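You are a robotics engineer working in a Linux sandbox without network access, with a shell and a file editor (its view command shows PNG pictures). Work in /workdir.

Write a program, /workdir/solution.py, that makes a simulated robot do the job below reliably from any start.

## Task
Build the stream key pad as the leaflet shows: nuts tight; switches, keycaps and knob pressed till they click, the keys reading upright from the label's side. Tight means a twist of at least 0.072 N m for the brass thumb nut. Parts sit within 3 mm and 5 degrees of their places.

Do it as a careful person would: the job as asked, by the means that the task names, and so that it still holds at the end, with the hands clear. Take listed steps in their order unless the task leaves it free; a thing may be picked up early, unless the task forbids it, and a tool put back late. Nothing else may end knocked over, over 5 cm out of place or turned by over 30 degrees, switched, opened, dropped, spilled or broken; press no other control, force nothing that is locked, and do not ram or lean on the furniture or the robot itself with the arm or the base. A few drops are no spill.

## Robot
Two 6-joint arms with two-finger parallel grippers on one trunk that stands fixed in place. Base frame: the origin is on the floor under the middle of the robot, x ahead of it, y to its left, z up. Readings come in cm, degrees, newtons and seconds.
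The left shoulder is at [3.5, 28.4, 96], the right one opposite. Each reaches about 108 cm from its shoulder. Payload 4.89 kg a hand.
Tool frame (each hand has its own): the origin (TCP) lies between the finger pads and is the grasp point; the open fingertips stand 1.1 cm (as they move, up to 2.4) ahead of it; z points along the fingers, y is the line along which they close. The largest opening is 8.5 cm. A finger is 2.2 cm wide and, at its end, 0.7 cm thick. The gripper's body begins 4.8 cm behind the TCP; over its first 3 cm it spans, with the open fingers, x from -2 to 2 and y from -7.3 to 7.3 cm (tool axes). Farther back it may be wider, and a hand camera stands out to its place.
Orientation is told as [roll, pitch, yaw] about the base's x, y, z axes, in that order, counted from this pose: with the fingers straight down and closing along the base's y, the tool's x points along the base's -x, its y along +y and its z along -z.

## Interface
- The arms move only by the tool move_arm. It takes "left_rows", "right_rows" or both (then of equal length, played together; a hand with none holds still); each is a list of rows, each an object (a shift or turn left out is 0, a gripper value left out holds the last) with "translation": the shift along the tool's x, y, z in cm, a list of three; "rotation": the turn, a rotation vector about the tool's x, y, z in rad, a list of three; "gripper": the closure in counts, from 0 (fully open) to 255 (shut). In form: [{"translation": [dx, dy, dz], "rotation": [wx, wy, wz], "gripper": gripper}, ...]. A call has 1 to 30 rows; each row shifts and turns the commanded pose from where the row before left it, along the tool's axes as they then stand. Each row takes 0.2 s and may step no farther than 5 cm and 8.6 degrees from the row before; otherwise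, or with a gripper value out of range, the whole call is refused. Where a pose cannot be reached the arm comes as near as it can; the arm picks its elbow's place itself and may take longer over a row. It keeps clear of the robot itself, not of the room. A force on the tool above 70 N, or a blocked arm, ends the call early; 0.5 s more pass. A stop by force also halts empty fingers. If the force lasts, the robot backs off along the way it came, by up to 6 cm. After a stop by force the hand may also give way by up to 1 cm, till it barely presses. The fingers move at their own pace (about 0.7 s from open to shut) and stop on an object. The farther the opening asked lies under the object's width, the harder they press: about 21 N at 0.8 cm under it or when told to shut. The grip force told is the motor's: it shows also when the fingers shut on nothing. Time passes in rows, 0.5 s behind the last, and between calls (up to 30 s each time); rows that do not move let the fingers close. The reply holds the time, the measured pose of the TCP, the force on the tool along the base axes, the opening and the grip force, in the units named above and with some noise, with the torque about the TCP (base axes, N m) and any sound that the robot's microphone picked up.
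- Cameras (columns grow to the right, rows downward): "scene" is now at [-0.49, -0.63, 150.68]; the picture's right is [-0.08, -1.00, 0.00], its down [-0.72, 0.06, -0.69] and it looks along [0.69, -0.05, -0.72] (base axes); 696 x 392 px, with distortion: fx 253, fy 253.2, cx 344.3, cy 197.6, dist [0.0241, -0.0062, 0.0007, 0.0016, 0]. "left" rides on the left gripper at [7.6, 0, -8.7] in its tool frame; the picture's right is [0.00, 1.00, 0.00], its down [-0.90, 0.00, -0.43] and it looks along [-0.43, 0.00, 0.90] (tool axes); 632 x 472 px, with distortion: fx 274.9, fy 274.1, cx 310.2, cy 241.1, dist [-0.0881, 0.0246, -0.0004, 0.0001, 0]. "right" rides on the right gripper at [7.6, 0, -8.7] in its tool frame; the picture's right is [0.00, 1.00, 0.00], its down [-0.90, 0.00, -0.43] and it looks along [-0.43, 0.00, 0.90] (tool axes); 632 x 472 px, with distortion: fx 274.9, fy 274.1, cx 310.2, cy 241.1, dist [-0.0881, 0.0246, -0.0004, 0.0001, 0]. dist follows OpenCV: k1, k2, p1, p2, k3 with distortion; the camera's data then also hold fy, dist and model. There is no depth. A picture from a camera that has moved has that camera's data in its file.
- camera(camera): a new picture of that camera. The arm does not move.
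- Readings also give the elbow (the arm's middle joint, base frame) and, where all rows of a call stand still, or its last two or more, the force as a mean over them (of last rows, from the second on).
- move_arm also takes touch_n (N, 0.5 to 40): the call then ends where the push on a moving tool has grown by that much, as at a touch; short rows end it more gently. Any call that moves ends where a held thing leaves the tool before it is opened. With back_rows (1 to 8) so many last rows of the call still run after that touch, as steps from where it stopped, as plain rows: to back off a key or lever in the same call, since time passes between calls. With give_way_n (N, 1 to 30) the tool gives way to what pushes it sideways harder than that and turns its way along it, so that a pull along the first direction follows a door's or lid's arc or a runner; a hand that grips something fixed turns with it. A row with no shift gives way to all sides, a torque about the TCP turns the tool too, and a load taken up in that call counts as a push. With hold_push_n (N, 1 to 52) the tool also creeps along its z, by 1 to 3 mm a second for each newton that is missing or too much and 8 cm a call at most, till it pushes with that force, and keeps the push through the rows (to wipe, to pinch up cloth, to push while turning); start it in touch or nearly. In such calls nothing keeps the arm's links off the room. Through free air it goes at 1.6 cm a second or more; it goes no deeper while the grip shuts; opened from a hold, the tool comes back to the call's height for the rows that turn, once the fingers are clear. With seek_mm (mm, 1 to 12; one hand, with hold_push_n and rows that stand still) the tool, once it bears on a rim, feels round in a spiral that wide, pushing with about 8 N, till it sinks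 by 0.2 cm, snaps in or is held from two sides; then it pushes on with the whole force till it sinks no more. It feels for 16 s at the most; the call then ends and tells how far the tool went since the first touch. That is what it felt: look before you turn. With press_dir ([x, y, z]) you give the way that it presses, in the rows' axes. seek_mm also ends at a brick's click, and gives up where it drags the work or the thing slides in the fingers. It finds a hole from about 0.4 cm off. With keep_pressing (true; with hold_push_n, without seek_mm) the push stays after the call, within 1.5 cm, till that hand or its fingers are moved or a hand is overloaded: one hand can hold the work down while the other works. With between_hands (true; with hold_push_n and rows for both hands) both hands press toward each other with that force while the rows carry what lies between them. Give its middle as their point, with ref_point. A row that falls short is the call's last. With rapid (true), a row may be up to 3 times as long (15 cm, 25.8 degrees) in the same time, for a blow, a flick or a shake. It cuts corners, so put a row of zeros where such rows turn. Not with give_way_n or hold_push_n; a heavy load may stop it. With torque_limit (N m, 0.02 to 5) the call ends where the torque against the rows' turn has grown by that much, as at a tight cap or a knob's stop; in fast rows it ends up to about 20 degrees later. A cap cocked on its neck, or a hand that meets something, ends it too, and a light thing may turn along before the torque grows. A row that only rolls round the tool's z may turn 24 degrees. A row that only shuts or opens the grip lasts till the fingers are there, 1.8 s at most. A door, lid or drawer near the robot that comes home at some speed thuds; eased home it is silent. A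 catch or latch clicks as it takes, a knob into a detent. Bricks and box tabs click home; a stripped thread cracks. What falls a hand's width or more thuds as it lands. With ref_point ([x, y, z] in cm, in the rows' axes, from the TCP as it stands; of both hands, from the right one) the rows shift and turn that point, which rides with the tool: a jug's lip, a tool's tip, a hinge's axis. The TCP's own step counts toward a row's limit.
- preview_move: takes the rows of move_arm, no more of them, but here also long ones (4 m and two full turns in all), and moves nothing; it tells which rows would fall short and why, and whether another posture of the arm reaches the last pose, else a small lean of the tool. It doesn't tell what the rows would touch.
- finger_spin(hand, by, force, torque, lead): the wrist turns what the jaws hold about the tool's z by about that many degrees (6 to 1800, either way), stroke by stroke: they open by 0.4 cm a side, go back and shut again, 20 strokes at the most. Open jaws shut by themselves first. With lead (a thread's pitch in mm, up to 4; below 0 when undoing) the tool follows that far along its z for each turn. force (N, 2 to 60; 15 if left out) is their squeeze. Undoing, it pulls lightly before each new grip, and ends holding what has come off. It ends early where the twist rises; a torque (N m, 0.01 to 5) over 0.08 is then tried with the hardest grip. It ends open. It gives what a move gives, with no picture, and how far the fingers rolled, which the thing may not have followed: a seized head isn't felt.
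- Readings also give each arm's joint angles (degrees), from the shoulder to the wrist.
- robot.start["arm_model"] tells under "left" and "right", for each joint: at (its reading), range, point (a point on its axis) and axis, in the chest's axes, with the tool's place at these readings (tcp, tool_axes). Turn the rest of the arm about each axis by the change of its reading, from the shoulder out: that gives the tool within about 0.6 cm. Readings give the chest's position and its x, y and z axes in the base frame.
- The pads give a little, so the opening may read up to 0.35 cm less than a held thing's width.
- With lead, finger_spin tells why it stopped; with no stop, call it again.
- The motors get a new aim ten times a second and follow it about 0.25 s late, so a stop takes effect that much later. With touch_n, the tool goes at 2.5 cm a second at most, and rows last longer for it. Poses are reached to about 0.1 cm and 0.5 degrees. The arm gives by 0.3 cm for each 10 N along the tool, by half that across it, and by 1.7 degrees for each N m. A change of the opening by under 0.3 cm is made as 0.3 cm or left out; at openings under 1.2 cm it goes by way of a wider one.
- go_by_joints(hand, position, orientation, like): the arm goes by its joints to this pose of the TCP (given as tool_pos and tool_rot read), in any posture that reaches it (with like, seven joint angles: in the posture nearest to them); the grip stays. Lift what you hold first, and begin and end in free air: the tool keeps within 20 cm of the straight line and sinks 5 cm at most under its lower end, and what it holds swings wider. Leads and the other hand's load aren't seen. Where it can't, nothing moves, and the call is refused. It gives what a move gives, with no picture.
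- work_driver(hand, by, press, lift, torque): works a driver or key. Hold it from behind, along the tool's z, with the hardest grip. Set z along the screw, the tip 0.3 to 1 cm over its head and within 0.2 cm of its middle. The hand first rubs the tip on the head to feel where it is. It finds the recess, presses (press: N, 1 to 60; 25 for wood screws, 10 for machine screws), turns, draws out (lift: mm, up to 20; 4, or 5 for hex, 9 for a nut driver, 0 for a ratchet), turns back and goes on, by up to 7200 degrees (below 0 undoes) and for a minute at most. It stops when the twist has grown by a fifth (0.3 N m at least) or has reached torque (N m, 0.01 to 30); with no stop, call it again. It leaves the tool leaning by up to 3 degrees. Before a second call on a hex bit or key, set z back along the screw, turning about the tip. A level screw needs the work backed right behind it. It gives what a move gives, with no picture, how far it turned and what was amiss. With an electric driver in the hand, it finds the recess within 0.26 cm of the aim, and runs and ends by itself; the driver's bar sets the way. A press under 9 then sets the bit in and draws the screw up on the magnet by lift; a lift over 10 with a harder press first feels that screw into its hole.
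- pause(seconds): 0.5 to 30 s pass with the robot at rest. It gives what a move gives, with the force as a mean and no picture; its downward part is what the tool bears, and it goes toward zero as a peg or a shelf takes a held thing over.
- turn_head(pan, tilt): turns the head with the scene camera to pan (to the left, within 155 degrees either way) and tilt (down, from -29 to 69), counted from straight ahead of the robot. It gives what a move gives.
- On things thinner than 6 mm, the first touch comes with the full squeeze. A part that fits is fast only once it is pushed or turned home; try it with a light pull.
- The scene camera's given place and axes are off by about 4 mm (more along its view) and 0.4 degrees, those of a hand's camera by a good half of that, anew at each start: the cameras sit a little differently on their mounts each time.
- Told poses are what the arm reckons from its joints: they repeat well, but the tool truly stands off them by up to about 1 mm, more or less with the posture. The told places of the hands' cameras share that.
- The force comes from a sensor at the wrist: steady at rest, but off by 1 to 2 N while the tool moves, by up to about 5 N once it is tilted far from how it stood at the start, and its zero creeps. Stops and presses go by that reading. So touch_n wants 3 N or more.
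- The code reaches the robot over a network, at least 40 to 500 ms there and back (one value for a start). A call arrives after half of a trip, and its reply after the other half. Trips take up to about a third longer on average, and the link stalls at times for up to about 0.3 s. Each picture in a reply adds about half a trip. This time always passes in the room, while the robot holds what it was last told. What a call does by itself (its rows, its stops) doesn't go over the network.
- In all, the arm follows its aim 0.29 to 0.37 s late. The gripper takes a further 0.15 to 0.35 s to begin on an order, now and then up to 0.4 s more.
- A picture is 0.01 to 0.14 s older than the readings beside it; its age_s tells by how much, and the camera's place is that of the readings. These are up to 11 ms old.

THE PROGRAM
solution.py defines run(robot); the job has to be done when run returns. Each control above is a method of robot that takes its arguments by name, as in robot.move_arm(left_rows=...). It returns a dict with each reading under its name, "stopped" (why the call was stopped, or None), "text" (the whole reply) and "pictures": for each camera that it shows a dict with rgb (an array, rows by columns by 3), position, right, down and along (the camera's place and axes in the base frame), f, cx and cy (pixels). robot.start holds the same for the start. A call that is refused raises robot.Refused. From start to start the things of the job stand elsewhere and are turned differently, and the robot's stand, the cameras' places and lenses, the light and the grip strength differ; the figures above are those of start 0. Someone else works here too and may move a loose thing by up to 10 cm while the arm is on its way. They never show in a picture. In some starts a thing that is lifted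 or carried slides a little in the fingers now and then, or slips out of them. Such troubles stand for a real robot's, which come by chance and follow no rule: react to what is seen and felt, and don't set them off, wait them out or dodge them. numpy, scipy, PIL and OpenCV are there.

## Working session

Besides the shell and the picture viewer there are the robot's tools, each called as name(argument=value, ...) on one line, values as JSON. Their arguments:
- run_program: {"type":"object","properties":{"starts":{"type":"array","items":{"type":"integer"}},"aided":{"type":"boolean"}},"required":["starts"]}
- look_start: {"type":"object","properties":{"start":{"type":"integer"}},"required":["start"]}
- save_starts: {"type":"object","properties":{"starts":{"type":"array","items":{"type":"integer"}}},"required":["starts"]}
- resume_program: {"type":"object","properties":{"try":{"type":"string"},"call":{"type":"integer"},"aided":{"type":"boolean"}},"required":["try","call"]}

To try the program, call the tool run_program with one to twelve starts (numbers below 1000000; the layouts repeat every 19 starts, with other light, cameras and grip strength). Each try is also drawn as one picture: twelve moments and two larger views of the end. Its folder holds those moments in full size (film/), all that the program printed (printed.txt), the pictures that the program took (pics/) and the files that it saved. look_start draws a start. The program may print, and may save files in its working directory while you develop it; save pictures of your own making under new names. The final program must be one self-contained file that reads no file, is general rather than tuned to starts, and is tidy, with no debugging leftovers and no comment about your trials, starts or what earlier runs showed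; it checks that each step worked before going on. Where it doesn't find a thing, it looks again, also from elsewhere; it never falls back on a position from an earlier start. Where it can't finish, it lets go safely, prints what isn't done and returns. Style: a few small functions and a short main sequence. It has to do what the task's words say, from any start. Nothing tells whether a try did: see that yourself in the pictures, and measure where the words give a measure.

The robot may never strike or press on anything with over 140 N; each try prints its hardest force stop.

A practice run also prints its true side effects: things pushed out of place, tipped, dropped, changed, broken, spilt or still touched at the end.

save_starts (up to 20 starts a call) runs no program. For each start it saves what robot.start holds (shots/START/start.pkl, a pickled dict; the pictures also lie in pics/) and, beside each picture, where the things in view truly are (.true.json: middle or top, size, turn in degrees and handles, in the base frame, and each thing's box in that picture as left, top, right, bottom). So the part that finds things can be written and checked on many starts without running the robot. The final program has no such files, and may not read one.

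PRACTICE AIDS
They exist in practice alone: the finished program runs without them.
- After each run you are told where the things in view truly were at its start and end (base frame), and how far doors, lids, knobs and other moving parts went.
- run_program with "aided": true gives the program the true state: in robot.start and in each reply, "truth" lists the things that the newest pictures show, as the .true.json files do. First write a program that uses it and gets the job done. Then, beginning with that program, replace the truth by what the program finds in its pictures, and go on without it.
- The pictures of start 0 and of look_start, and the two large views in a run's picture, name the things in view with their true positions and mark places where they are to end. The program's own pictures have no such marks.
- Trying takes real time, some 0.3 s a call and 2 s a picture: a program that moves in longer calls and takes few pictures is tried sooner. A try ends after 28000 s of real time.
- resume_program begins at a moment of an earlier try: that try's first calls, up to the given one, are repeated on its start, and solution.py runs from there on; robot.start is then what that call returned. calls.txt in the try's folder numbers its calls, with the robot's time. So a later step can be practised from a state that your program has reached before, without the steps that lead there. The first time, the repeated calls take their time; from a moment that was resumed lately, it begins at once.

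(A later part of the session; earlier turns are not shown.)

```bash
cd /workdir && cat src/a_head.py src/b_models.py src/c_vision.py
```

```text
"""Builds the stream key pad: base, foam, circuit board, plate, nuts, switches, keycaps, knob.

Lengths are in cm and angles in degrees. A pose is a 4 x 4 matrix; a part's origin is the middle of its
underside, with x to the right and y to the back as one sees the finished pad from the label's side.
"""
from collections import namedtuple
from copy import copy
from itertools import product

import cv2
import numpy as np
from scipy.optimize import least_squares
from scipy.spatial.distance import cdist
from scipy.spatial.transform import Rotation


class Failed(Exception):
    """A step did not work."""


# ---------------------------------------------------------------- geometry

def pose(at=(0, 0, 0), yaw=0.0, pitch=0.0, roll=0.0):
    T = np.eye(4)
    T[:3, :3] = Rotation.from_euler('xyz', [roll, pitch, yaw], degrees=True).as_matrix()
    T[:3, 3] = at
    return T


def twist(d):
    """The pose that shifts by d[:3] and turns by the rotation vector d[3:] (rad)."""
    T = pose(d[:3])
    T[:3, :3] = Rotation.from_rotvec(d[3:6]).as_matrix()
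    return T


def untwist(T):
    return np.r_[T[:3, 3], Rotation.from_matrix(T[:3, :3]).as_rotvec()]


def apply(T, points):
    return np.asarray(points, float) @ T[:3, :3].T + T[:3, 3]


def wrap(angle, period=360):
    return (angle + period / 2) % period - period / 2


def yaw_of(T):
    return np.degrees(np.arctan2(T[1, 0], T[0, 0]))


def tilt_of(T):
    return np.degrees(np.arccos(np.clip(T[2, 2], -1, 1)))


def raised(T, height):
    return pose((0, 0, height)) @ T


def rectangle(length, width, z, x=0.0):
    return np.array([[x + a * length / 2, b * width / 2, z] for a, b in ((1, 1), (-1, 1), (-1, -1), (1, -1))])


def circle(diameter, z, x=0.0):
    a = np.linspace(0, 2 * np.pi, 24, endpoint=False)
    return np.c_[x + diameter / 2 * np.cos(a), diameter / 2 * np.sin(a), np.full(24, z)]


def block(length, width, z0, z1, x=0.0):
    return np.r_[rectangle(length, width, z0, x), rectangle(length, width, z1, x)]


def drum(diameter, z0, z1, x=0.0):
    return np.r_[circle(diameter, z0, x), circle(diameter, z1, x)]


def taper(*levels):
    return np.concatenate([rectangle(width, width, z) for width, z in levels])


inv, norm = np.linalg.inv, np.linalg.norm


# ---------------------------------------------------------------- the kit and the hand

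TABLE, BOARD, HOVER = 72.0, 72.7, 80.3  # heights of the table, the kit board and a hand that carries something
STUDS, KEYS, SHAFT = (-7.4, 7.4), {'red': -4.6, 'blue': -2.1, 'yellow': 0.4}, 4.1
BASE_TOP, PLATE_TOP, STUD_TOP = 1.4, 2.45, 3.0

Shape = namedtuple('Shape', 'solids rims', defaults=[()])  # convex solids, and loops drawn on top faces
Part = namedtuple('Part', 'kind colour seat')  # the seat is its place on the finished pad


def stud_holes(diameter, z):
    return [circle(diameter, z, x) for x in STUDS]


SHAPES = {
    'kit board': Shape([block(60, 30, -0.7, 0)]),
    'rails': Shape([block(0.8, 22, 0, 0.8, x) + (0, 1.5, 0) for x in (-16, -25)]),
    'base': Shape([np.r_[block(17.17, 5.27, 0.4, 1.26), block(16.89, 5.55, 0.4, 1.26), block(16.89, 5.27, 0.26, BASE_TOP)]]
                  + [drum(0.45, BASE_TOP, STUD_TOP, x) for x in STUDS]),
    'foam': Shape([block(16.76, 4.76, 0, 0.4)], stud_holes(0.6, 0.4)),
    'circuit board': Shape([block(16.76, 4.76, 0, 0.16), block(1.15, 1.15, 0.16, 0.8, SHAFT), drum(0.6, 0.8, 1.8, SHAFT)],
                           stud_holes(0.63, 0.16)),
    'plate': Shape([block(16.8, 4.8, 0, 0.5)], stud_holes(0.59, 0.5) + [circle(1.8, 0.5, SHAFT), rectangle(16.8, 4.8, 0.5)]
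                   + [rectangle(1.41, 1.41, 0.5, x) for x in KEYS.values()]),
    'nut': Shape([np.r_[drum(1.85, 0.47, 1.18), drum(1.69, 0.41, 1.27)], drum(1.25, 0, 0.41)], [circle(0.52, 1.27)]),
    'switch': Shape([taper((1.36, 0.56), (1.48, 0.7), (1.48, 0.95), (1.22, 1.18)), taper((0.34, 1.18), (0.34, 1.53)),
                     taper((1.56, 0.5), (1.56, 0.56)), taper((1.13, 0), (1.34, 0.13), (1.34, 0.5))]),
    'keycap': Shape([taper((1.73, 0), (1.57, 0.87), (1.44, 0.95))]),
    'knob': Shape([np.r_[drum(2.14, 0, 1.52), circle(2.02, 1.66)]], [circle(1.82, 1.66)]),
}
SYMMETRY = {'base': 180, 'foam': 180, 'circuit board': 360, 'plate': 360, 'nut': 0, 'switch': 90, 'keycap': 360, 'knob': 0}

# width between the fingers, height of the grip's middle, how far the fingertips go past it, how far the part gives
Grip = namedtuple('Grip', 'width middle depth give', defaults=[0])
GRIPS = {'base': Grip(5.55, 0.9, 0.4), 'foam': Grip(4.76, 0.2, 0.2, 0.7), 'circuit board': Grip(4.76, 0.08, 0.33),
         'plate': Grip(4.8, 0.25, 0.25), 'nut': Grip(1.85, 0.85, 0.6), 'switch': Grip(1.5, 0.8, 0.15),
         'keycap': Grip(1.72, 0.45, 0.3), 'knob': Grip(2.14, 0.8, 0.5)}

BASE = Part('base', 'dark', (0, 0, 0))
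LAYERS = [Part('foam', 'pink', (0, 0, BASE_TOP)), Part('circuit board', 'green', (0, 0, 1.77)), Part('plate', 'grey', (0, 0, 1.95))]
NUTS = [Part('nut', 'brass', (x, 0, PLATE_TOP)) for x in STUDS]
SWITCHES = [Part('switch', colour, (x, 0, 1.96)) for colour, x in KEYS.items()]
KEYCAPS = [Part('keycap', colour, (x, 0, 3.12)) for colour, x in KEYS.items()]
KNOB = Part('knob', 'dark', (SHAFT, 0, 2.85))

LEGENDS = {  # the pen strokes of LIVE, CLIP and MUTE, as x, y, x, y, ... in tenths of a millimetre
    'red': [(-57, 16, -57, -15, -36, -15), (-26, 17, -26, -17), (-12, 17, 3, -16, 18, 17),
            (55, 15, 32, 15, 32, -15, 55, -15), (32, 0, 52, 0)],
    'blue': [(-33, 9, -45, 16, -57, 9, -57, -9, -45, -16, -33, -9), (-20, 17, -20, -15, 0, -15), (10, 17, 10, -17),
             (26, -17, 26, 15, 46, 15, 52, 6, 46, -2, 26, -2)],
    'yellow': [(-58, -13, -58, 13, -46, -12, -34, 13, -34, -13), (-21, 13, -21, -8, -11, -13, -1, -8, -1, 13),
               (7, 12, 28, 12), (17, 12, 17, -13), (56, 12, 37, 12, 37, -12, 56, -12), (37, 0, 54, 0)],
}

DOWN = pose(pitch=180)
MOUNT = np.array([[0, -0.9028, -0.4301, 7.562], [1, 0, 0, 0], [0, -0.4301, 0.9028, -8.717], [0, 0, 0, 1]])
FINGER = np.array([(-1.07, 4.25, -2.43), (-1.07, 4.25, 1.07), (0.88, 4.25, 1.07), (0.88, 5.08, 1.07), (0.88, 5.08, -2.43),
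                   (0.88, 4.55, -2.43), (0.88, 4.55, 1.07), (0.88, 4.55, -2.43)])  # an open finger's edges, in the tool frame


def corners(kind):
    return np.concatenate(SHAPES[kind].solids)


def title(part):
    return f'{part.colour} {part.kind}' if part.colour in KEYS else part.kind


def is_long(part):
    return np.ptp(corners(part.kind)[:, 0]) > 10


def top_of(parts):
    return [part for part in [BASE] + parts if is_long(part)][-1]


def stack(parts):
    """The shape of the base with some parts on it, without the edges that are easily taken for one another."""
    top = top_of(parts)
    if top == BASE:
        return SHAPES['base']
    height = top.seat[2] + SHAPES[top.kind].solids[0][:, 2].max()
    solids = [rectangle(16.8, 4.8, height)] + [drum(0.45, height, STUD_TOP, x) for x in STUDS]
    solids += [] if top.kind == 'plate' else SHAPES['base'].solids[:1]
    solids += [piece + part.seat for part in parts[parts.index(top):] for piece in SHAPES[part.kind].solids[part == top:3]]
    rims = [rim + part.seat for part in parts[parts.index(top):] for rim in SHAPES[part.kind].rims if np.ptp(rim[:, 0]) < 10]
    return Shape(solids, rims)


def fingertip(opening):
    """How far the fingertips stand ahead of the TCP."""
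    return np.sqrt(5.715 ** 2 - (opening / 2 - 0.55) ** 2) - 3.305


def hand_solids(opening):
    """Pads, links and body of a gripper, in its tool frame."""
    y, z = opening / 2, fingertip(opening)
    pad = [(1.1, y, z), (1.1, y + 0.75, z), (1.1, y, z - 3.8), (1.1, y + 1.4, z - 2.6), (1.1, y + 1.4, z - 3.8)]
    link = [(1.95, y + 0.2, z - 4.3), (1.95, y + 0.9, z - 3.5), (1.4, y + 3.1, z - 4.5), (1.4, y + 3.6, z - 5.5),
            (1.95, 0.5, -8.0), (1.0, 5.0 + y / 2, -7.5)]
    solids = [np.array([(a * px, side * py, pz) for px, py, pz in part for a in (1, -1)])
              for part in (pad, link) for side in (1, -1)]
    return solids + [np.r_[block(4.0, 4.0, -8.0, -5.2), block(6.5, 7.5, -8.0, -7.0)]]


def hand_points(opening):
    """Points all over a gripper and its camera, in the tool frame."""
    solids = hand_solids(opening) + [block(5, 6, -12, -7, MOUNT[0, 3])]
    solids += [pad[:4] - (0, 0, back) for pad in solids[:2] for back in (0.2, 0.4, 0.6, 0.8, 1.2)]
    return np.concatenate([s[i] + part * (s[j] - s[i]) for s in solids for i, j in [np.triu_indices(len(s), 1)]
                           for part in np.linspace(0, 1, 5)])


# ---------------------------------------------------------------- pictures and model fitting

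class View:
    """A picture of a hand's camera. `hidden` marks what the hand, or what it holds, covers."""

    def __init__(self, picture, opening, mount_error, gain):
        self.rgb = (picture['rgb'] * gain).astype(np.float32)
        self.focal = np.array([picture['f'], picture['fy']])
        self.centre = np.array([picture['cx'], picture['cy']])
        self.dist = np.array(picture['dist'], float)
        self.told = pose(picture['position'])
        self.told[:3, :3] = Rotation.from_matrix(np.c_[picture['right'], picture['down'], picture['along']]).as_matrix()
        self.tool = self.told @ inv(MOUNT)
        self.pose = self.told @ mount_error
        self.hidden = np.zeros(self.rgb.shape[:2], np.uint8)
        self.hidden = self.without(hand_solids(opening), self.tool).hidden

    def project(self, points):
        c = (np.asarray(points, float) - self.pose[:3, 3]) @ self.pose[:3, :3]
        x, y = np.moveaxis(c[..., :2] / np.maximum(c[..., 2:], 0.3), -1, 0)
        r = np.minimum(x * x + y * y, 3.0)
        k1, k2, p1, p2 = self.dist[:4]
        k = 1 + r * (k1 + r * k2)
        bent = [x * k + 2 * p1 * x * y + p2 * (r + 2 * x * x), y * k + p1 * (r + 2 * y * y) + 2 * p2 * x * y]
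        return np.stack(bent, -1) * self.focal + self.centre

    def rays(self, pixels):
        """Unit directions in the camera's own axes."""
        flat = (np.reshape(pixels, (-1, 1, 2)) - self.centre) / self.focal
        d = np.c_[cv2.undistortPoints(flat, np.eye(3), self.dist)[:, 0], np.ones(len(flat))]
        return d / norm(d, axis=1)[:, None]

    def on_level(self, pixels, z):
        d = self.rays(pixels) @ self.pose[:3, :3].T
        return self.pose[:3, 3] + d * (z - self.pose[2, 3]) / np.minimum(d[:, 2:], -1e-3)

    def sample(self, pixels, image=None):
        u, v = np.moveaxis(pixels.astype(np.float32), -1, 0)
        return cv2.remap(self.rgb if image is None else image, u, v, cv2.INTER_CUBIC, borderMode=cv2.BORDER_REPLICATE)

    def shows(self, pixels):
        size = np.array(self.hidden.shape[::-1])
        at = np.clip(pixels, 0, size - 1).astype(int)
        return ((pixels > 4) & (pixels < size - 5)).all(-1) & (self.hidden[at[..., 1], at[..., 0]] == 0)

    def without(self, solids, T):
        """This view with what some solids cover marked as hidden."""
        view = copy(self)
        view.hidden = self.hidden.copy()
        for solid in solids:
            hull = cv2.convexHull(self.project(apply(T, solid)).round().astype(np.int32))
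            cv2.fillConvexPoly(view.hidden, hull, 1)
            cv2.polylines(view.hidden, [hull], True, 1, 7)
        return view


def steady_view(views):
    """The last of some views, showing clearly only what is the same in all: the hand and what it holds."""
    view = copy(views[-1])
    view.rgb = np.median([v.rgb for v in views], 0)
    return view


def outline(shape, T, view):
    """Points along the edges of a shape that the view should show, and the edges' directions (part's frame)."""
    def flat(points):
        c = apply(inv(view.pose) @ T, points)
        return c[:, :2] / np.maximum(c[:, 2:], 0.3) * view.focal

    loops = [s[cv2.convexHull(flat(s).astype(np.float32), returnPoints=False).ravel()] for s in shape.solids] + list(shape.rims)
    levels = [(s[:, 2].min() + s[:, 2].max()) / 2 for s in (*shape.solids, *shape.rims)]
    eye = (inv(T) @ view.pose)[2, 3]
    points, directions = [], []
    for loop, level in zip(loops, levels):
        sides = np.roll(loop, -1, 0) - loop
        length = norm(flat(loop + sides) - flat(loop), axis=1)
        ends = np.r_[0, np.cumsum(length)]
        along = np.arange(1, ends[-1], max(2, ends[-1] / 120))
        i = np.searchsorted(ends, along) - 1
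        p = loop[i] + ((along - ends[i]) / length[i])[:, None] * sides[i]
        keep = (length[i] < 8) | (np.minimum(along - ends[i], ends[i + 1] - along) > 1.5)
        for cover, cover_level in zip(loops[:len(shape.solids)], levels):
            if (cover_level - level) * (eye - level) > 0:
                corners = flat(cover)
                d = np.roll(corners, -1, 0) - corners
                out = np.c_[d[:, 1], -d[:, 0]] / (norm(d, axis=1)[:, None] + 1e-9)
                keep &= ((flat(p)[:, None] - corners) * out).sum(2).max(1) > 0.3
        points.append(p[keep])
        directions.append(sides[i][keep] / norm(sides[i][keep], axis=1)[:, None])
    return np.concatenate(points), np.concatenate(directions)


def find_edges(shape, T, view, reach):
    """For each outline point in view: the nearest clear edge in the picture, its normal and its weight."""
    points, directions = outline(shape, T, view)
    seen = view.shows(view.project(apply(T, points)))
    points, directions = points[seen], directions[seen]
    if not len(points):
        return points, np.zeros((0, 2)), np.zeros((0, 2)), np.zeros(0)
    pixels = view.project(apply(T, points))
    along = view.project(apply(T, points + 0.01 * directions)) - pixels
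    along /= norm(along, axis=1)[:, None] + 1e-12
    normal = along[:, ::-1] * [1, -1]
    steps = np.arange(-reach - 1, reach + 1.01, 0.5)
    line = pixels[:, None] + steps[:, None] * normal[:, None]
    colour = sum(view.sample(line + a * along[:, None]) for a in (-1, 0, 1)) / 3
    slope = norm(colour[:, 2:] - colour[:, :-2], axis=2)
    before, here, after, steps = slope[:, :-2], slope[:, 1:-1], slope[:, 2:], steps[2:-2]
    score = (here >= before) * (here > after) * np.sqrt(here) * np.exp(-(steps / reach) ** 2)
    best = np.arange(len(points)), score.argmax(1)
    shift = steps[best[1]] + 0.25 * np.clip((before - after) / np.minimum(before + after - 2 * here, -1e-6), -1, 1)[best]
    weight = (score[best] > 0) * np.clip((here[best] - 4) / 12, 0, 1)
    return points, pixels + shift[:, None] * normal, normal, weight


FIXED = 1e-5
FREE = (0.5, 0.5, 0.5, 0.2, 0.2, 0.2)
LEVEL = (1, 1, 0.3, FIXED, FIXED, 0.2)
PLANAR = (1, 1, FIXED, FIXED, FIXED, 0.2)


def fit(shape, T, views, slack, reaches=(6, 4, 3, 2, 1.5)):
    """Moves a pose, within `slack` (cm and rad, part's axes), onto the pictures' edges.

    Returns it with the share of the outline that lies on an edge."""
    first, stiffness, share = T, 1 / np.square(slack), 0.0
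    for reach in reaches:
        edges = [(view, *find_edges(shape, T, view, reach)) for view in views]
        weight = np.concatenate([e[4] for e in edges])
        if len(weight) < 12:
            return T, 0.0

        def misses(at):
            return np.concatenate([((v.project(apply(at, p)) - found) * n).sum(1) for v, p, found, n, _ in edges])

        miss = misses(T)
        J = np.stack([misses(T @ twist(d)) - miss for d in 1e-4 * np.eye(6)], 1) / 1e-4
        step, drift = np.zeros(6), untwist(inv(first) @ T)
        for width in (reach, reach / 2, reach / 3, reach / 4):
            w = weight / (1 + ((miss + J @ step) / width) ** 2)
            step = -np.linalg.solve((J.T * w) @ J + np.diag(stiffness), (J.T * w) @ miss + stiffness * drift)
        T = T @ twist(step)
        share = np.mean(weight / (1 + (miss + J @ step) ** 2))
    return T, share


def best_fit(shape, guesses, views, slack):
    return max((fit(shape, T, views, slack) for T in guesses), key=lambda found: found[1])


def level_grid(T, half_x, half_y, step):
    """Points in the x-y plane of a pose, as a picture seen from above with x to the right."""
    x, y = np.meshgrid(np.arange(-half_x, half_x + 1e-6, step), np.arange(half_y, -half_y - 1e-6, -step))
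    return apply(T, np.stack([x, y, 0 * x], -1))


def landmarks(view, middle):
    """Small features around a place: where they seem to lie, their rays and their looks."""
    grid = level_grid(pose(middle), 15, 15, 0.06)
    pixels = view.project(grid)
    grey = cv2.cvtColor(view.sample(pixels).clip(0, 255).astype(np.uint8), cv2.COLOR_RGB2GRAY)
    mask = cv2.erode(view.shows(pixels).astype(np.uint8), np.ones((15, 15)))
    sift = cv2.SIFT_create(600, contrastThreshold=0.015, enable_precise_upscale=True)
    spots = [cv2.KeyPoint(*k.pt, k.size, 0, 0, k.octave) for k in sift.detect(grey, mask) if k.size < 12]
    spots, looks = sift.compute(grey, list({k.pt: k for k in spots}.values()))
    if not spots:
        raise Failed('the camera shows nothing to calibrate on')
    places = grid[0, 0] + np.array([(k.pt[0], -k.pt[1], 0) for k in spots]) * 0.06
    return places, view.rays(view.project(places)), looks


def solve_mount(views, middle):
    """How the camera sits off its told place, from features that several views share."""
    marks, pairs = [landmarks(view, middle) for view in views], []
    for i, (places, rays, looks) in enumerate(marks):
        for j, (other_places, other_rays, other_looks) in enumerate(marks[:i]):
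            unlike = cdist(looks, other_looks) + 1e3 * (cdist(places, other_places) > 1.5)
            pairs += [(i, j, rays[a], other_rays[b]) for a, b in enumerate(unlike.argmin(1))
                      if unlike[a, b] < 200 and unlike[:, b].argmin() == a]
    if len(pairs) < 40:
        raise Failed('too few features to calibrate the camera')
    i, j, a, b = map(np.array, zip(*pairs))
    spread = np.array([0.25] * 3 + [0.005] * 3)

    def misses(error):
        cameras = np.array([view.told @ twist(error) for view in views])
        one, two = (np.einsum('nij,nj->ni', cameras[k, :3, :3], d) for k, d in ((i, a), (j, b)))
        across = np.cross(cameras[i, :3, 3] - cameras[j, :3, 3], two)
        return np.r_[(one * across).sum(1) / norm(across, axis=1) / 0.0015, error / spread]

    error = np.zeros(6)
    for scale in (8, 3, 1):
        error = least_squares(misses, error, loss='cauchy', f_scale=scale, x_scale=spread).x
    return twist(error)


def align_fingers(views, mount_error):
    """Shifts a camera's mount error so that the open fingers appear where they are."""
    view = steady_view(views)
    view.hidden, view.pose = 0 * view.hidden, view.told @ mount_error
    T, share = fit(Shape([], [FINGER, FINGER * (1, -1, 1)]), view.tool, [view], (0.5, 0.5, 0.5, FIXED, FIXED, FIXED))
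    if share < 0.6:
        raise Failed('the fingers do not show clearly')
    return inv(T @ MOUNT) @ view.pose


WOOD = (178, 155, 124)


def white_balance(views, middle):
    """The gains that give the kit board's wood its known colour, and so turn the white table grey at 200."""
    pixels = [view.project(level_grid(pose(middle), 7, 10, 0.3)) for view in views]
    return WOOD / np.median(np.concatenate([v.sample(p)[v.shows(p)] for v, p in zip(views, pixels)]), 0)
```

```bash
cd /workdir && cat src/d_find.py src/e_hand.py
```

```text
# ---------------------------------------------------------------- finding things in pictures

COLOURS = {  # ranges of hue (degrees), saturation and brightness
    'red': ((-12, 16), (0.46, 1), (40, 999)), 'pink': ((-28, -2), (0.2, 0.5), (100, 999)),
    'blue': ((205, 240), (0.36, 1), (50, 999)), 'green': ((100, 170), (0.18, 1), (40, 999)),
    'yellow': ((36, 62), (0.5, 1), (50, 999)), 'brass': ((24, 46), (0.5, 1), (25, 999)),
    'wood': ((24, 62), (0.15, 0.46), (80, 999)), 'grey': ((-60, 300), (0, 0.16), (80, 999)),
    'dark': ((-60, 300), (0, 0.46), (1, 82)),
}
CELL = 0.2
GRID = level_grid(pose((81, -4, 73.1)), 33, 48, CELL)


def hsv(rgb):
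    h, s, v = cv2.split(cv2.cvtColor(np.maximum(rgb, 0).astype(np.float32), cv2.COLOR_RGB2HSV))
    return (h + 60) % 360 - 60, s, v


def coloured(rgb, colour):
    return np.all([(low <= c) & (c <= high) for c, (low, high) in zip(hsv(rgb), COLOURS[colour])], 0)


def mosaic(views):
    """The table from above, black where unseen. A cell takes one of its darker colours, which drops the glare."""
    layers = []
    for view in views:
        pixels, ray = view.project(GRID), view.pose[:3, 3] - GRID
        seen = view.shows(pixels) & (norm(ray[..., :2], axis=2) < 1.4 * ray[..., 2])
        layers.append(np.where(seen[..., None], view.sample(pixels).clip(1), np.nan))
    count = np.isfinite(layers).sum(0)
    return np.where(count > 1, np.take_along_axis(np.sort(layers, 0), count[None] // 3, 0)[0], 0)


def opened(mask, size):
    """A mask without what is thinner than `size` cells."""
    return cv2.morphologyEx(mask.astype(np.uint8), cv2.MORPH_OPEN, np.ones((size, size))) > 0


def grown(mask, margin):
    return cv2.distanceTransform((~mask).astype(np.uint8), cv2.DIST_L2, 3) * CELL <= margin


def closed(mask, radius):
    return ~grown(~grown(mask, radius), radius)


def larger(mask, area):
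    """The patches of a mask that exceed some area."""
    labels = cv2.connectedComponents(mask.astype(np.uint8))[1]
    return (np.bincount(labels.ravel()) * CELL ** 2 > area)[labels] & mask


def footprint(points, margin=0.0):
    """The cells of the grid under some points' convex hull."""
    cells = (np.asarray(points)[:, :2] - GRID[0, 0, :2]) / (CELL, -CELL)
    mask = cv2.fillConvexPoly(np.zeros(GRID.shape[:2], np.uint8), cv2.convexHull(cells.round().astype(np.int32)), 1)
    return grown(mask > 0, margin)


def patches(mask):
    """The connected patches of a mask, largest first, each as its rows and columns."""
    count, labels = cv2.connectedComponents(mask.astype(np.uint8))
    order = np.argsort(-np.bincount(labels.ravel())[1:]) + 1
    return [np.nonzero(labels == k) for k in order[:60]]


def find_board(picture, views):
    cells = max(patches(opened(coloured(picture, 'wood'), 5)), key=lambda cells: (GRID[cells][:, 0] > 66).sum())
    centre, size, yaw = cv2.minAreaRect(GRID[cells][:, :2].astype(np.float32))
    T, share = fit(SHAPES['kit board'], pose((*centre, BOARD), wrap(yaw, 90) - 90), views, PLANAR)
    if share < 0.25:
        raise Failed('the kit board is not in view')
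    return T


def find_bystanders(picture, around):
    """The cells covered by large things, such as the leaflet, without small things that lie just in front of them."""
    level = (40 * np.log(picture.mean(2) + 10)).astype(np.uint8)
    odd = ~(coloured(picture, 'grey') | coloured(picture, 'wood'))
    large = larger(grown((odd | (cv2.absdiff(level, cv2.medianBlur(level, 21)) > 3)) & around, 0.3), 25)
    small = opened(odd, 4) & ~larger(opened(odd, 4), 14)
    return closed(large, 3) & np.maximum.accumulate(closed(larger(large & ~grown(small, 1.4), 5), 3), axis=1)


def find_strip(mask):
    """The pose of the strip as large as a layer that best matches a mask, and how well (1 at best)."""
    x, y = np.meshgrid(np.arange(-50, 51) * CELL, np.arange(50, -51, -1) * CELL)
    best = -1, None
    for yaw in range(0, 180, 3):
        u, v, _ = np.abs(apply(pose(yaw=-yaw), np.stack([x, y, 0 * x], -1))).transpose(2, 0, 1)
        inside, beside = (u < 8.4) & (v < 2.3), (u < 8.4) & (v > 2.9) & (v < 4.1)
        score = cv2.filter2D(mask.astype(np.float32), -1, inside / inside.sum() - 0.6 * beside / beside.sum())
        best = max(best, (score.max(), pose(GRID.reshape(-1, 3)[score.argmax()], yaw)), key=lambda b: b[0])
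    return best[1], best[0]


def levelled(kind, T, share, views):
    """Takes a part as lying level where that explains the pictures about as well as a slight tilt."""
    level = fit(SHAPES[kind], pose(T[:3, 3], yaw_of(T)), views, LEVEL, (3, 2, 1.5, 1.5))
    return level if tilt_of(T) < 14 and level[1] > share - 0.1 else (T, share)


def fit_long(kind, guesses, views):
    """The pose of the base or a layer from rough ones that may be turned end for end, and its share on edges."""
    fits = [fit(SHAPES[kind], fit(SHAPES[kind], T @ pose(yaw=yaw), views, LEVEL, (12, 9, 6))[0], views, FREE)
            for T, yaw in product(guesses, (0, 180))]
    return levelled(kind, *max(fits, key=lambda f: f[1]), views)


def has_label(T, view):
    """Whether the white label shows on the front of a base at T."""
    pixels = view.project(level_grid(T @ pose((0, -2.78, 0.82), roll=90), 7.5, 0.2, 0.1))
    if view.shows(pixels).mean() < 0.7:
        raise Failed("the base's side is hidden")
    grey = np.where(view.shows(pixels).all(0), view.sample(pixels).min(2).mean(0), np.nan)
    return np.nanmedian(grey[40:111]) - np.nanmedian(np.r_[grey[:25], grey[-25:]]) > 22


class Patch:
    """A view's colours around a small part: label 1 for the part's own colour and 2 for black."""

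    def __init__(self, part, view, at):
        self.view, self.kind = view, part.kind
        reach = int(2.4 * view.focal[0] / norm(view.pose[:3, 3] - at))
        self.corner = view.project(at).round() - reach
        pixels = self.corner + np.dstack(np.meshgrid(*2 * [np.arange(2 * reach + 1)]))
        rgb, self.shown = view.sample(pixels), view.shows(pixels)
        dark, own = coloured(rgb, 'dark') & self.shown, coloured(rgb, part.colour) & self.shown
        self.body = self.middle_patch(own | dark if part.kind == 'switch' else own)
        if part.kind == 'knob':
            self.labels, self.sure = np.where(dark, 2, 1) * self.shown, np.zeros_like(own)
        else:
            self.sure = self.body & own if part.kind == 'switch' else self.body
            self.labels = np.where(self.sure, 1, 2 * dark)

    @staticmethod
    def middle_patch(mask):
        """The filled outline of the patch in the middle of a mask."""
        mask = cv2.morphologyEx(mask.astype(np.uint8), cv2.MORPH_CLOSE, np.ones((3, 3)))
        mask = cv2.morphologyEx(mask, cv2.MORPH_OPEN, cv2.getStructuringElement(cv2.MORPH_ELLIPSE, (5, 5)))
        found, filled = [np.c_[p[::-1]] for p in patches(mask)], np.zeros_like(mask)
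        if found:
            nearest = max(found, key=lambda p: np.exp(-25 * norm(p / len(mask) - 0.5, axis=1) ** 2).sum())
            cv2.fillConvexPoly(filled, cv2.convexHull(nearest.astype(np.int32)), 1)
        return filled > 0

    def ray(self):
        middle = self.corner + np.mean(np.nonzero(self.body), 1)[::-1]
        return self.view.pose[:3, 3], self.view.pose[:3, :3] @ self.view.rays(middle)[0]

    def overlap(self, T):
        shape, drawn, eye = SHAPES[self.kind], np.zeros(self.labels.shape, np.uint8), (inv(T) @ self.view.pose)[2, 3]
        pieces = zip(shape.solids + list(shape.rims), (2, 1) if self.kind == 'knob' else (1, 1, 2 - (self.kind == 'nut'), 2))
        for piece, label in sorted(pieces, key=lambda p: -abs(p[0][:, 2].mean() - eye)):
            pixels = (self.view.project(apply(T, piece)) - self.corner) * 8
            cv2.fillConvexPoly(drawn, cv2.convexHull(pixels.astype(np.int32)), label, shift=3)
        return np.count_nonzero(drawn & self.labels) / (np.count_nonzero((drawn | self.sure) * self.shown) + 10)


def orientations(kind):
    """Ways that a small part may be turned, about 15 degrees apart."""
    k = np.arange(160)
    ups = zip(np.degrees(np.arccos(1 - k / 79.5)), 137.5 * k)
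    spins = range(0, 90, 15) if SYMMETRY[kind] else [0]
    return [pose(yaw=way, pitch=tilt) @ pose(yaw=spin) for tilt, way in ups for spin in spins]


def read_legend(colour, T, views):
    """For a keycap turned by 0, 90, 180 and 270 degrees from T: how well its word reads upright (1 at best)."""
    word = np.zeros((61, 133), np.float32)
    cv2.polylines(word, [np.reshape(s, (-1, 2)) * (1, -1) + (66, 30) for s in LEGENDS[colour]], False, 1, 7)
    word = cv2.GaussianBlur(word, (0, 0), 4)[::3, ::3] * (-1 if colour == 'yellow' else 1)
    scores = []
    for view in views:
        eye = (inv(T) @ view.pose)[:3, 3]
        if eye[2] > 0.5 * norm(eye):
            top = view.sample(view.project(level_grid(T @ pose((0, 0, 0.95)), 0.81, 0.81, 0.03)))[..., 1]
            scores.append([cv2.matchTemplate(np.rot90(top, -k)[11:-11].copy(), word, cv2.TM_CCOEFF_NORMED).max() for k in range(4)])
    return np.mean(scores, 0) if scores else np.full(4, 0.5)


def nudged(T, score):
    """A pose shifted step by step for as long as its score grows."""
    for step in (0.3, 0.2, 0.1):
        for axis in np.eye(3):
            T = max((pose(axis * d) @ T for d in (0, step, -step)), key=score)
    return T


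def triangulate(part, at, views):
    """The middle of a small part near a place, with the patches that show it."""
    for _ in range(2):
        marks = [m for m in (Patch(part, view, at) for view in views) if m.body.any()]
        if len(marks) < 2:
            return at, []
        across = [(np.eye(3) - np.outer(d, d), eye) for eye, d in (m.ray() for m in marks)]
        centre = np.linalg.solve(sum(a for a, _ in across), sum(a @ eye for a, eye in across))
        if norm(centre - at) > 4.5:
            return at, []
        at = centre
    return at, marks


def fit_small(part, at, views):
    """The pose of a small part near a place, however it lies, and how well it matches (1 at best)."""
    centre, marks = triangulate(part, at, views)
    if not marks:
        return pose(at), 0.0
    middle, guesses = 0.47 * corners(part.kind)[:, 2].max(), []

    def overlap(T):
        return np.mean([m.overlap(T) for m in marks])

    def score(T, share):
        legend = read_legend(part.colour, T, views).max() if part.kind == 'keycap' else 0.5
        return (share + overlap(T)) / 2 + 0.2 * (legend - 0.5)

    for _ in range(2):
        ranked = sorted((pose(centre) @ R @ pose((0, 0, -middle)) for R in orientations(part.kind)), key=overlap, reverse=True)
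        chosen = ranked[:5] + [next(T for T in ranked if low <= tilt_of(T) < low + 30) for low in range(0, 180, 30)]
        guesses += [nudged(T, overlap) for T in chosen + [next(T for T in ranked if tilt_of(T) < 1)]]
        centre = apply(max(guesses, key=overlap), (0, 0, middle))
    turn = 0.2 if SYMMETRY[part.kind] else FIXED
    fits = [fit(SHAPES[part.kind], T, views, FREE[:5] + (turn,), (4, 4, 3, 3, 2, 1.5)) for T in guesses]
    T, share = levelled(part.kind, *max(fits, key=lambda f: score(*f)), views)
    if part.kind == 'keycap':
        T = T @ pose(yaw=90 * read_legend(part.colour, T, views).argmax())
    return T, score(T, share)


def identify(part, at, views):
    """The pose of a small part, if it is this one that lies near a place and not one of the others."""
    T, score = fit_small(part, at, views)
    rivals = (other for other in [NUTS[0], KNOB] + SWITCHES + KEYCAPS if other[:2] != part[:2])
    if score > 0.82 or score > 0.5 and all(fit_small(other, at, views)[1] < score for other in rivals):
        return T


# ---------------------------------------------------------------- moving a hand

def downward(at, yaw=0.0, lean=0.0):
    """A tool pose with the camera looking towards `yaw`; a positive lean swings the fingers that way."""
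    return pose(at, yaw, -lean) @ DOWN


def backed(T, distance):
    return T @ pose((0, 0, -distance))


def swing_and_yaw(T):
    """Splits a tool's orientation into the lean of its fingers (a rotation vector) and a turn about the vertical."""
    axis = np.cross([0, 0, -1], T[:3, 2])
    swing = axis * np.arctan2(norm(axis), -T[2, 2]) / (norm(axis) + 1e-12)
    return swing, yaw_of(twist(np.r_[0, 0, 0, -swing]) @ T @ DOWN)


class Hand:
    """One arm. Its poses are told in the frame in which its own calibrated camera sees the table."""

    def __init__(self, robot, side):
        self.robot, self.side, self.reply = robot, side, robot.start
        self.inward = 1 if side == 'right' else -1
        self.shoulder = np.array([6.0, -42.0 * self.inward, 96.0])
        self.mount_error, self.gain, self.offset = np.eye(4), np.ones(3), np.zeros(3)
        self.calibrated = False
        self.lag = np.eye(4)  # from the measured pose to the commanded one
        self.hold = None

    def reading(self, name):
        return self.reply[f'{self.side}_{name}']

    @property
    def pose(self):
        roll, pitch, yaw = self.reading('tool_rot')
        return pose(self.offset + self.reading('tool_pos'), yaw, pitch, roll) @ DOWN

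    @property
    def opening(self):
        return self.reading('gripper_width')

    def posture(self, T):
        """For a tool pose: the arm's heading, its spare reach, the last joint's angle and the wrist's height."""
        wrist = T[:3, 3] - 24.2 * T[:3, 2] - self.shoulder
        heading = np.arctan2(wrist[1], wrist[0]) - self.inward * np.arcsin(min(1, 13.4 / norm(wrist[:2])))
        ahead = np.array([np.cos(heading), np.sin(heading), 0])
        link = np.cross(T[:3, 2], [-ahead[1], ahead[0], 0])
        link /= norm(link)
        end = wrist - 10 * link
        roll = np.degrees(np.arctan2(link @ T[:3, 1], -link @ T[:3, 0]))
        return np.degrees(heading), 81.7 - np.hypot(end @ ahead, end[2]), roll, min(end[2], wrist[2]) + self.shoulder[2]

    def reaches(self, T, spare=0.7):
        _, slack, roll, height = self.posture(T)
        return slack > spare and abs(roll) < 166 and height > 80.5

    def path(self, start, end, step):
        """Poses from start to end; the hand turns the way round that its last joint allows."""
        ends = []
        for T in (start, end):
            swing, yaw = swing_and_yaw(T)
            heading = self.posture(T)[0]
            ends.append(np.r_[T[:3, 3], swing, heading + wrap(yaw - heading)])
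        d = ends[1] - ends[0]
        count = int(max(norm(d[:3]) / step, np.hypot(np.degrees(norm(d[3:6])), d[6]) / 7.6)) + 1
        return [twist(a) @ downward((0, 0, 0), a[6]) for a in np.linspace(*ends, count + 1)[1:]]

    def call(self, name, **arguments):
        try:
            self.reply, self.lag = getattr(self.robot, name)(**arguments), np.eye(4)
        except self.robot.Refused as refusal:
            raise Failed(f'the robot refused {name}: {refusal}') from refusal
        if self.hold and self.reading('finger_force') < 1:
            part, self.hold = self.hold.part, None
            raise Failed(f'the {title(part)} has slipped out of the fingers')
        return self.reply

    def rows(self, rows, **options):
        return self.call('move_arm', **{f'{self.side}_rows': rows}, **options)

    def play(self, target, step, opening, options):
        poses = [self.pose @ self.lag]
        poses += self.path(poses[0], target, step)
        steps = [untwist(inv(a) @ b) for a, b in zip(poses, poses[1:])]
        rows = [{'translation': d[:3].tolist(), 'rotation': d[3:].tolist()} for d in steps] + [{}]
        if opening is not None and not self.hold:
            rows[0]['gripper'] = counts(opening)
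        for chunk in np.array_split(rows, (len(rows) + 29) // 30):
            if self.rows(list(chunk), **options)['stopped']:
                return self.reply['stopped']

    def move(self, target, step=4.8, opening=None, **options):
        """Goes to a pose, in rows of `step` cm. Returns True if a touch ended the move."""
        for _ in range(3):
            stop = self.play(target, step, opening, options)
            miss = untwist(inv(self.pose) @ target)
            if stop and 'held thing' not in stop:
                if 'touch_n' in options:
                    return True
                raise Failed(f'the {self.side} arm stopped: {stop}')
            if not stop and norm(miss[:3]) < 0.35 and norm(miss[3:]) < 0.04:
                self.lag = twist(0.6 * miss)
                return False
        raise Failed(f'the {self.side} arm fell short')

    def rise(self, height=HOVER):
        if self.pose[2, 3] < height - 0.5:
            self.move(raised(self.pose, height - self.pose[2, 3]), step=2)

    def set_opening(self, opening):
        lag = self.lag
        self.rows([{'gripper': counts(opening)}])
        self.lag = lag

    def look(self):
        picture = self.robot.camera(camera=self.side)['pictures'][self.side]
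        view = View(picture, self.opening, self.mount_error, self.gain)
        self.offset = view.tool[:3, 3] - self.reading('tool_pos')
        return view


def counts(opening):
    return int(np.clip(round(255 * (1 - opening / 8.5)), 0, 255))
```

```bash
cd /workdir && cat src/f_look.py src/g_bench.py
```

```text
# ---------------------------------------------------------------- where to look from

def park(hand):
    hand.rise(86)
    hand.move(downward((48, -42 * hand.inward, 96)))


def calibrate(hand, shift):
    """Finds how the hand's camera sits on its mount by viewing the kit board from many sides."""
    middle, views = shift + (73, -5 * hand.inward, BOARD), []
    for yaw, lean, height in ((-120, 0, 8), (-80, 20, 13), (-40, -15, 7), (0, 25, 14), (0, -10, 11), (40, 15, 7),
                              (80, -15, 13), (120, 10, 8)):
        hand.move(backed(downward(middle, hand.inward * (20 - yaw), lean), height), opening=8.5)
        views.append(hand.look())
    hand.mount_error = align_fingers(views, solve_mount(views, middle))
    hand.gain, hand.calibrated = white_balance(views, middle), True


def overviews(hand, shift):
    if not hand.calibrated:
        calibrate(hand, shift)
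    views = []
    for x, y, lean in ((64, 10, 0), (84, 4, 15), (86, 18, 15), (84, 34, 15), (64, 32, 0)):
        hand.move(downward(shift + (x, -y * hand.inward, 96), 0, lean), opening=8.5)
        views.append(hand.look())
    return views


def viewpoint(hand, at, height, yaw):
    """A tool pose that points at a place from `height` above it, leaning outwards no more than it must."""
    heading = hand.posture(downward(at))[0]
    for lean in range(0, 50, 5):
        T = pose(at, heading, -lean) @ downward((0, 0, 0), yaw - heading)
        T = backed(T, height / np.cos(np.radians(lean)))
        if hand.reaches(T):
            return T
    raise Failed(f'the {hand.side} hand cannot look at {np.round(at)}')


def close_views(hand, at, height, opening):
    heading, views = hand.posture(downward(at))[0], []
    turns = (-70, 0, 70) if hand.posture(hand.pose)[2] > 0 else (70, 0, -70)
    for turn in turns:
        hand.move(viewpoint(hand, at, height, heading + turn), opening=opening)
        views.append(hand.look())
    return views


# ---------------------------------------------------------------- what lies where

def solid_part(kind, T):
    """An obstacle: a function that tells how far points stay from the boxes around a part's solids."""
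    into, boxes = inv(T), [((s.min(0) + s.max(0)) / 2, np.ptp(s, axis=0) / 2) for s in SHAPES[kind].solids]
    return lambda points: np.min([(np.abs(apply(into, points) - middle) - half).max(-1) for middle, half in boxes], 0)


def solid_cells(mask, top):
    """An obstacle that stands on some cells of the grid and reaches up to `top`."""
    outside, inside = (cv2.distanceTransform(m.astype(np.uint8), cv2.DIST_L2, 3) * CELL for m in (~mask, mask))
    beside, top = outside - inside, np.broadcast_to(top, mask.shape)

    def distance(points):
        cells = ((points[..., 1::-1] - GRID[0, 0, 1::-1]) / (-CELL, CELL)).round().astype(int).clip(0, np.array(mask.shape) - 1)
        cells = cells[..., 0], cells[..., 1]
        return np.maximum(beside[cells], points[..., 2] - top[cells])
    return distance


def clearance(points, obstacles):
    return np.min([distance(points) for distance in obstacles], 0)


class Bench:
    """What is known of the table: a picture from above, the kit board, the loose long parts and the pad."""

    def __init__(self, robot):
        self.hands = [Hand(robot, 'left'), Hand(robot, 'right')]
        self.picture = self.board = self.bystanders = self.pad = self.working = None
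        self.mounted, self.loose, self.homes, self.set_aside = [], {}, {}, []
        self.grasps = {}  # for each part, the tool poses at which it has been taken
        self.ready = False  # whether the pad is known to stand where the hands can work on it

    def take(self, hand):
        """Gives the table to one hand."""
        if self.working not in (hand, None):
            park(self.working)
        self.working = hand
        return hand

    def seat(self, part, turn=0):
        return self.pad @ pose(part.seat, turn)

    def assembly(self):
        return {part: self.seat(part) for part in [BASE] + self.mounted}

    def survey(self, attempt):
        """Looks the whole table over, each attempt from other places."""
        shift = pose(yaw=100 * attempt)[:3, 1] * min(attempt, 3)
        hands = sorted(self.hands[::-1], key=lambda hand: hand is not self.working)
        views = [view for hand in hands for view in overviews(self.take(hand), shift)]
        self.picture, self.set_aside = mosaic(views), []
        self.board = find_board(self.picture, views)
        self.loose = {part: self.find_long(part, (0.5, 1.5, 2.8), views) for part in LAYERS if part not in self.mounted}
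        self.find_pad(views)
        kit = self.covered(1.5) | footprint(apply(self.board, corners('kit board')), 2.0)
        self.bystanders = find_bystanders(self.picture, self.table(-15) & ~kit) & ~kit

    def find_long(self, part, heights, views, guesses=()):
        weight = np.where(footprint(apply(self.board, corners('kit board'))), 1, 0.6)
        T, score = find_strip(coloured(self.picture, part.colour) * weight)
        guesses = [*guesses, *(raised(T, BOARD + height - T[2, 3]) for height in heights if score > 0.45)]
        if not guesses:
            raise Failed(f'the {part.kind} is not in view')
        return fit_long(part.kind, guesses, views)[0]

    def find_pad(self, views):
        """Finds the pad anew, unless a loose layer has come to lie over it."""
        top, known = top_of(self.mounted), self.pad is not None
        if known and any(norm(T[:2, 3] - self.pad[:2, 3]) < 5 for T in self.loose.values()):
            return
        T = self.find_long(top, [top.seat[2]], views, [self.seat(top)] if known else []) @ inv(pose(top.seat))
        if not known or norm(T[:2, 3] - self.pad[:2, 3]) > 0.6 or abs(wrap(yaw_of(T) - yaw_of(self.pad), 180)) > 3:
            self.pad, self.ready = T, False

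    def table(self, front):
        """The cells in view that lie behind a line along the kit board."""
        return self.picture.any(2) & (apply(inv(self.board), GRID)[..., 1] > front)

    def covered(self, margin):
        placed = {**self.assembly(), **self.loose}
        return np.any([footprint(apply(T, corners(part.kind)), margin) for part, T in placed.items()], 0)

    def erase(self, part, T):
        """Forgets a part that has been taken up."""
        self.picture[footprint(apply(T, corners(part.kind)), 1.5)] = WOOD
        self.loose.pop(part, None)

    def clutter(self):
        """The cells on which small things lie."""
        rim = ~footprint(apply(self.board, rectangle(57, 23, 0)))
        plain = coloured(self.picture, 'wood') | coloured(self.picture, 'grey') & rim
        rails = np.any([footprint(apply(self.board, rail), 0.5) for rail in SHAPES['rails'].solids], 0)
        return opened(self.table(-20.5) & ~(plain | rails | self.covered(1.3) | self.bystanders), 4)

    def obstacles(self, part=None, T=None):
        """All that stands on the table and the board, but for one part at T."""
        clutter, placed = self.clutter(), {**({} if part == BASE else self.assembly()), **self.loose}
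        if T is not None:
            clutter &= ~footprint(apply(T, corners(part.kind)), 1.3)
        rising = TABLE + 5 + 1.4 * CELL * self.bystanders.cumsum(1)  # the leaflet leans back
        return [solid_part('rails', self.board), solid_cells(self.bystanders, rising), solid_cells(clutter, BOARD + 1.7)] + [
            solid_part(other.kind, at) for other, at in placed.items() if other != part]

    def ground(self):
        """The board and the table, which the fingertips may just brush."""
        return [solid_part('kit board', raised(self.board, -0.1)), lambda points: points[..., 2] - TABLE + 0.1]

    def places(self, part):
        """Where a small part may lie, the likeliest place first."""
        own, dark, ranked = coloured(self.picture, part.colour), coloured(self.picture, 'dark'), []
        on_pad = opened(own & ~dark & footprint(apply(self.pad, corners('base')), 1.3), 4)
        for cells in patches(self.clutter()) + patches(on_pad):
            at, area = GRID[cells].mean(0), len(cells[0]) * CELL ** 2
            share = min(own[cells].mean(), 0.5) + 0.2 * (part.kind == 'switch') * dark[cells].mean()
            doubt = 0.02 * (area + self.ground()[0](at)) + 0.3 * on_pad[cells].mean() + 0.2 * (area < 1.2)
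            if share > 0.08 and area < 14:
                ranked.append((doubt - share + 0.002 * (part.kind == 'nut') * self.picture[cells][:, 0].mean(), *at))
        return self.set_aside + [np.array(entry[1:]) for entry in sorted(ranked)[:5]]
```

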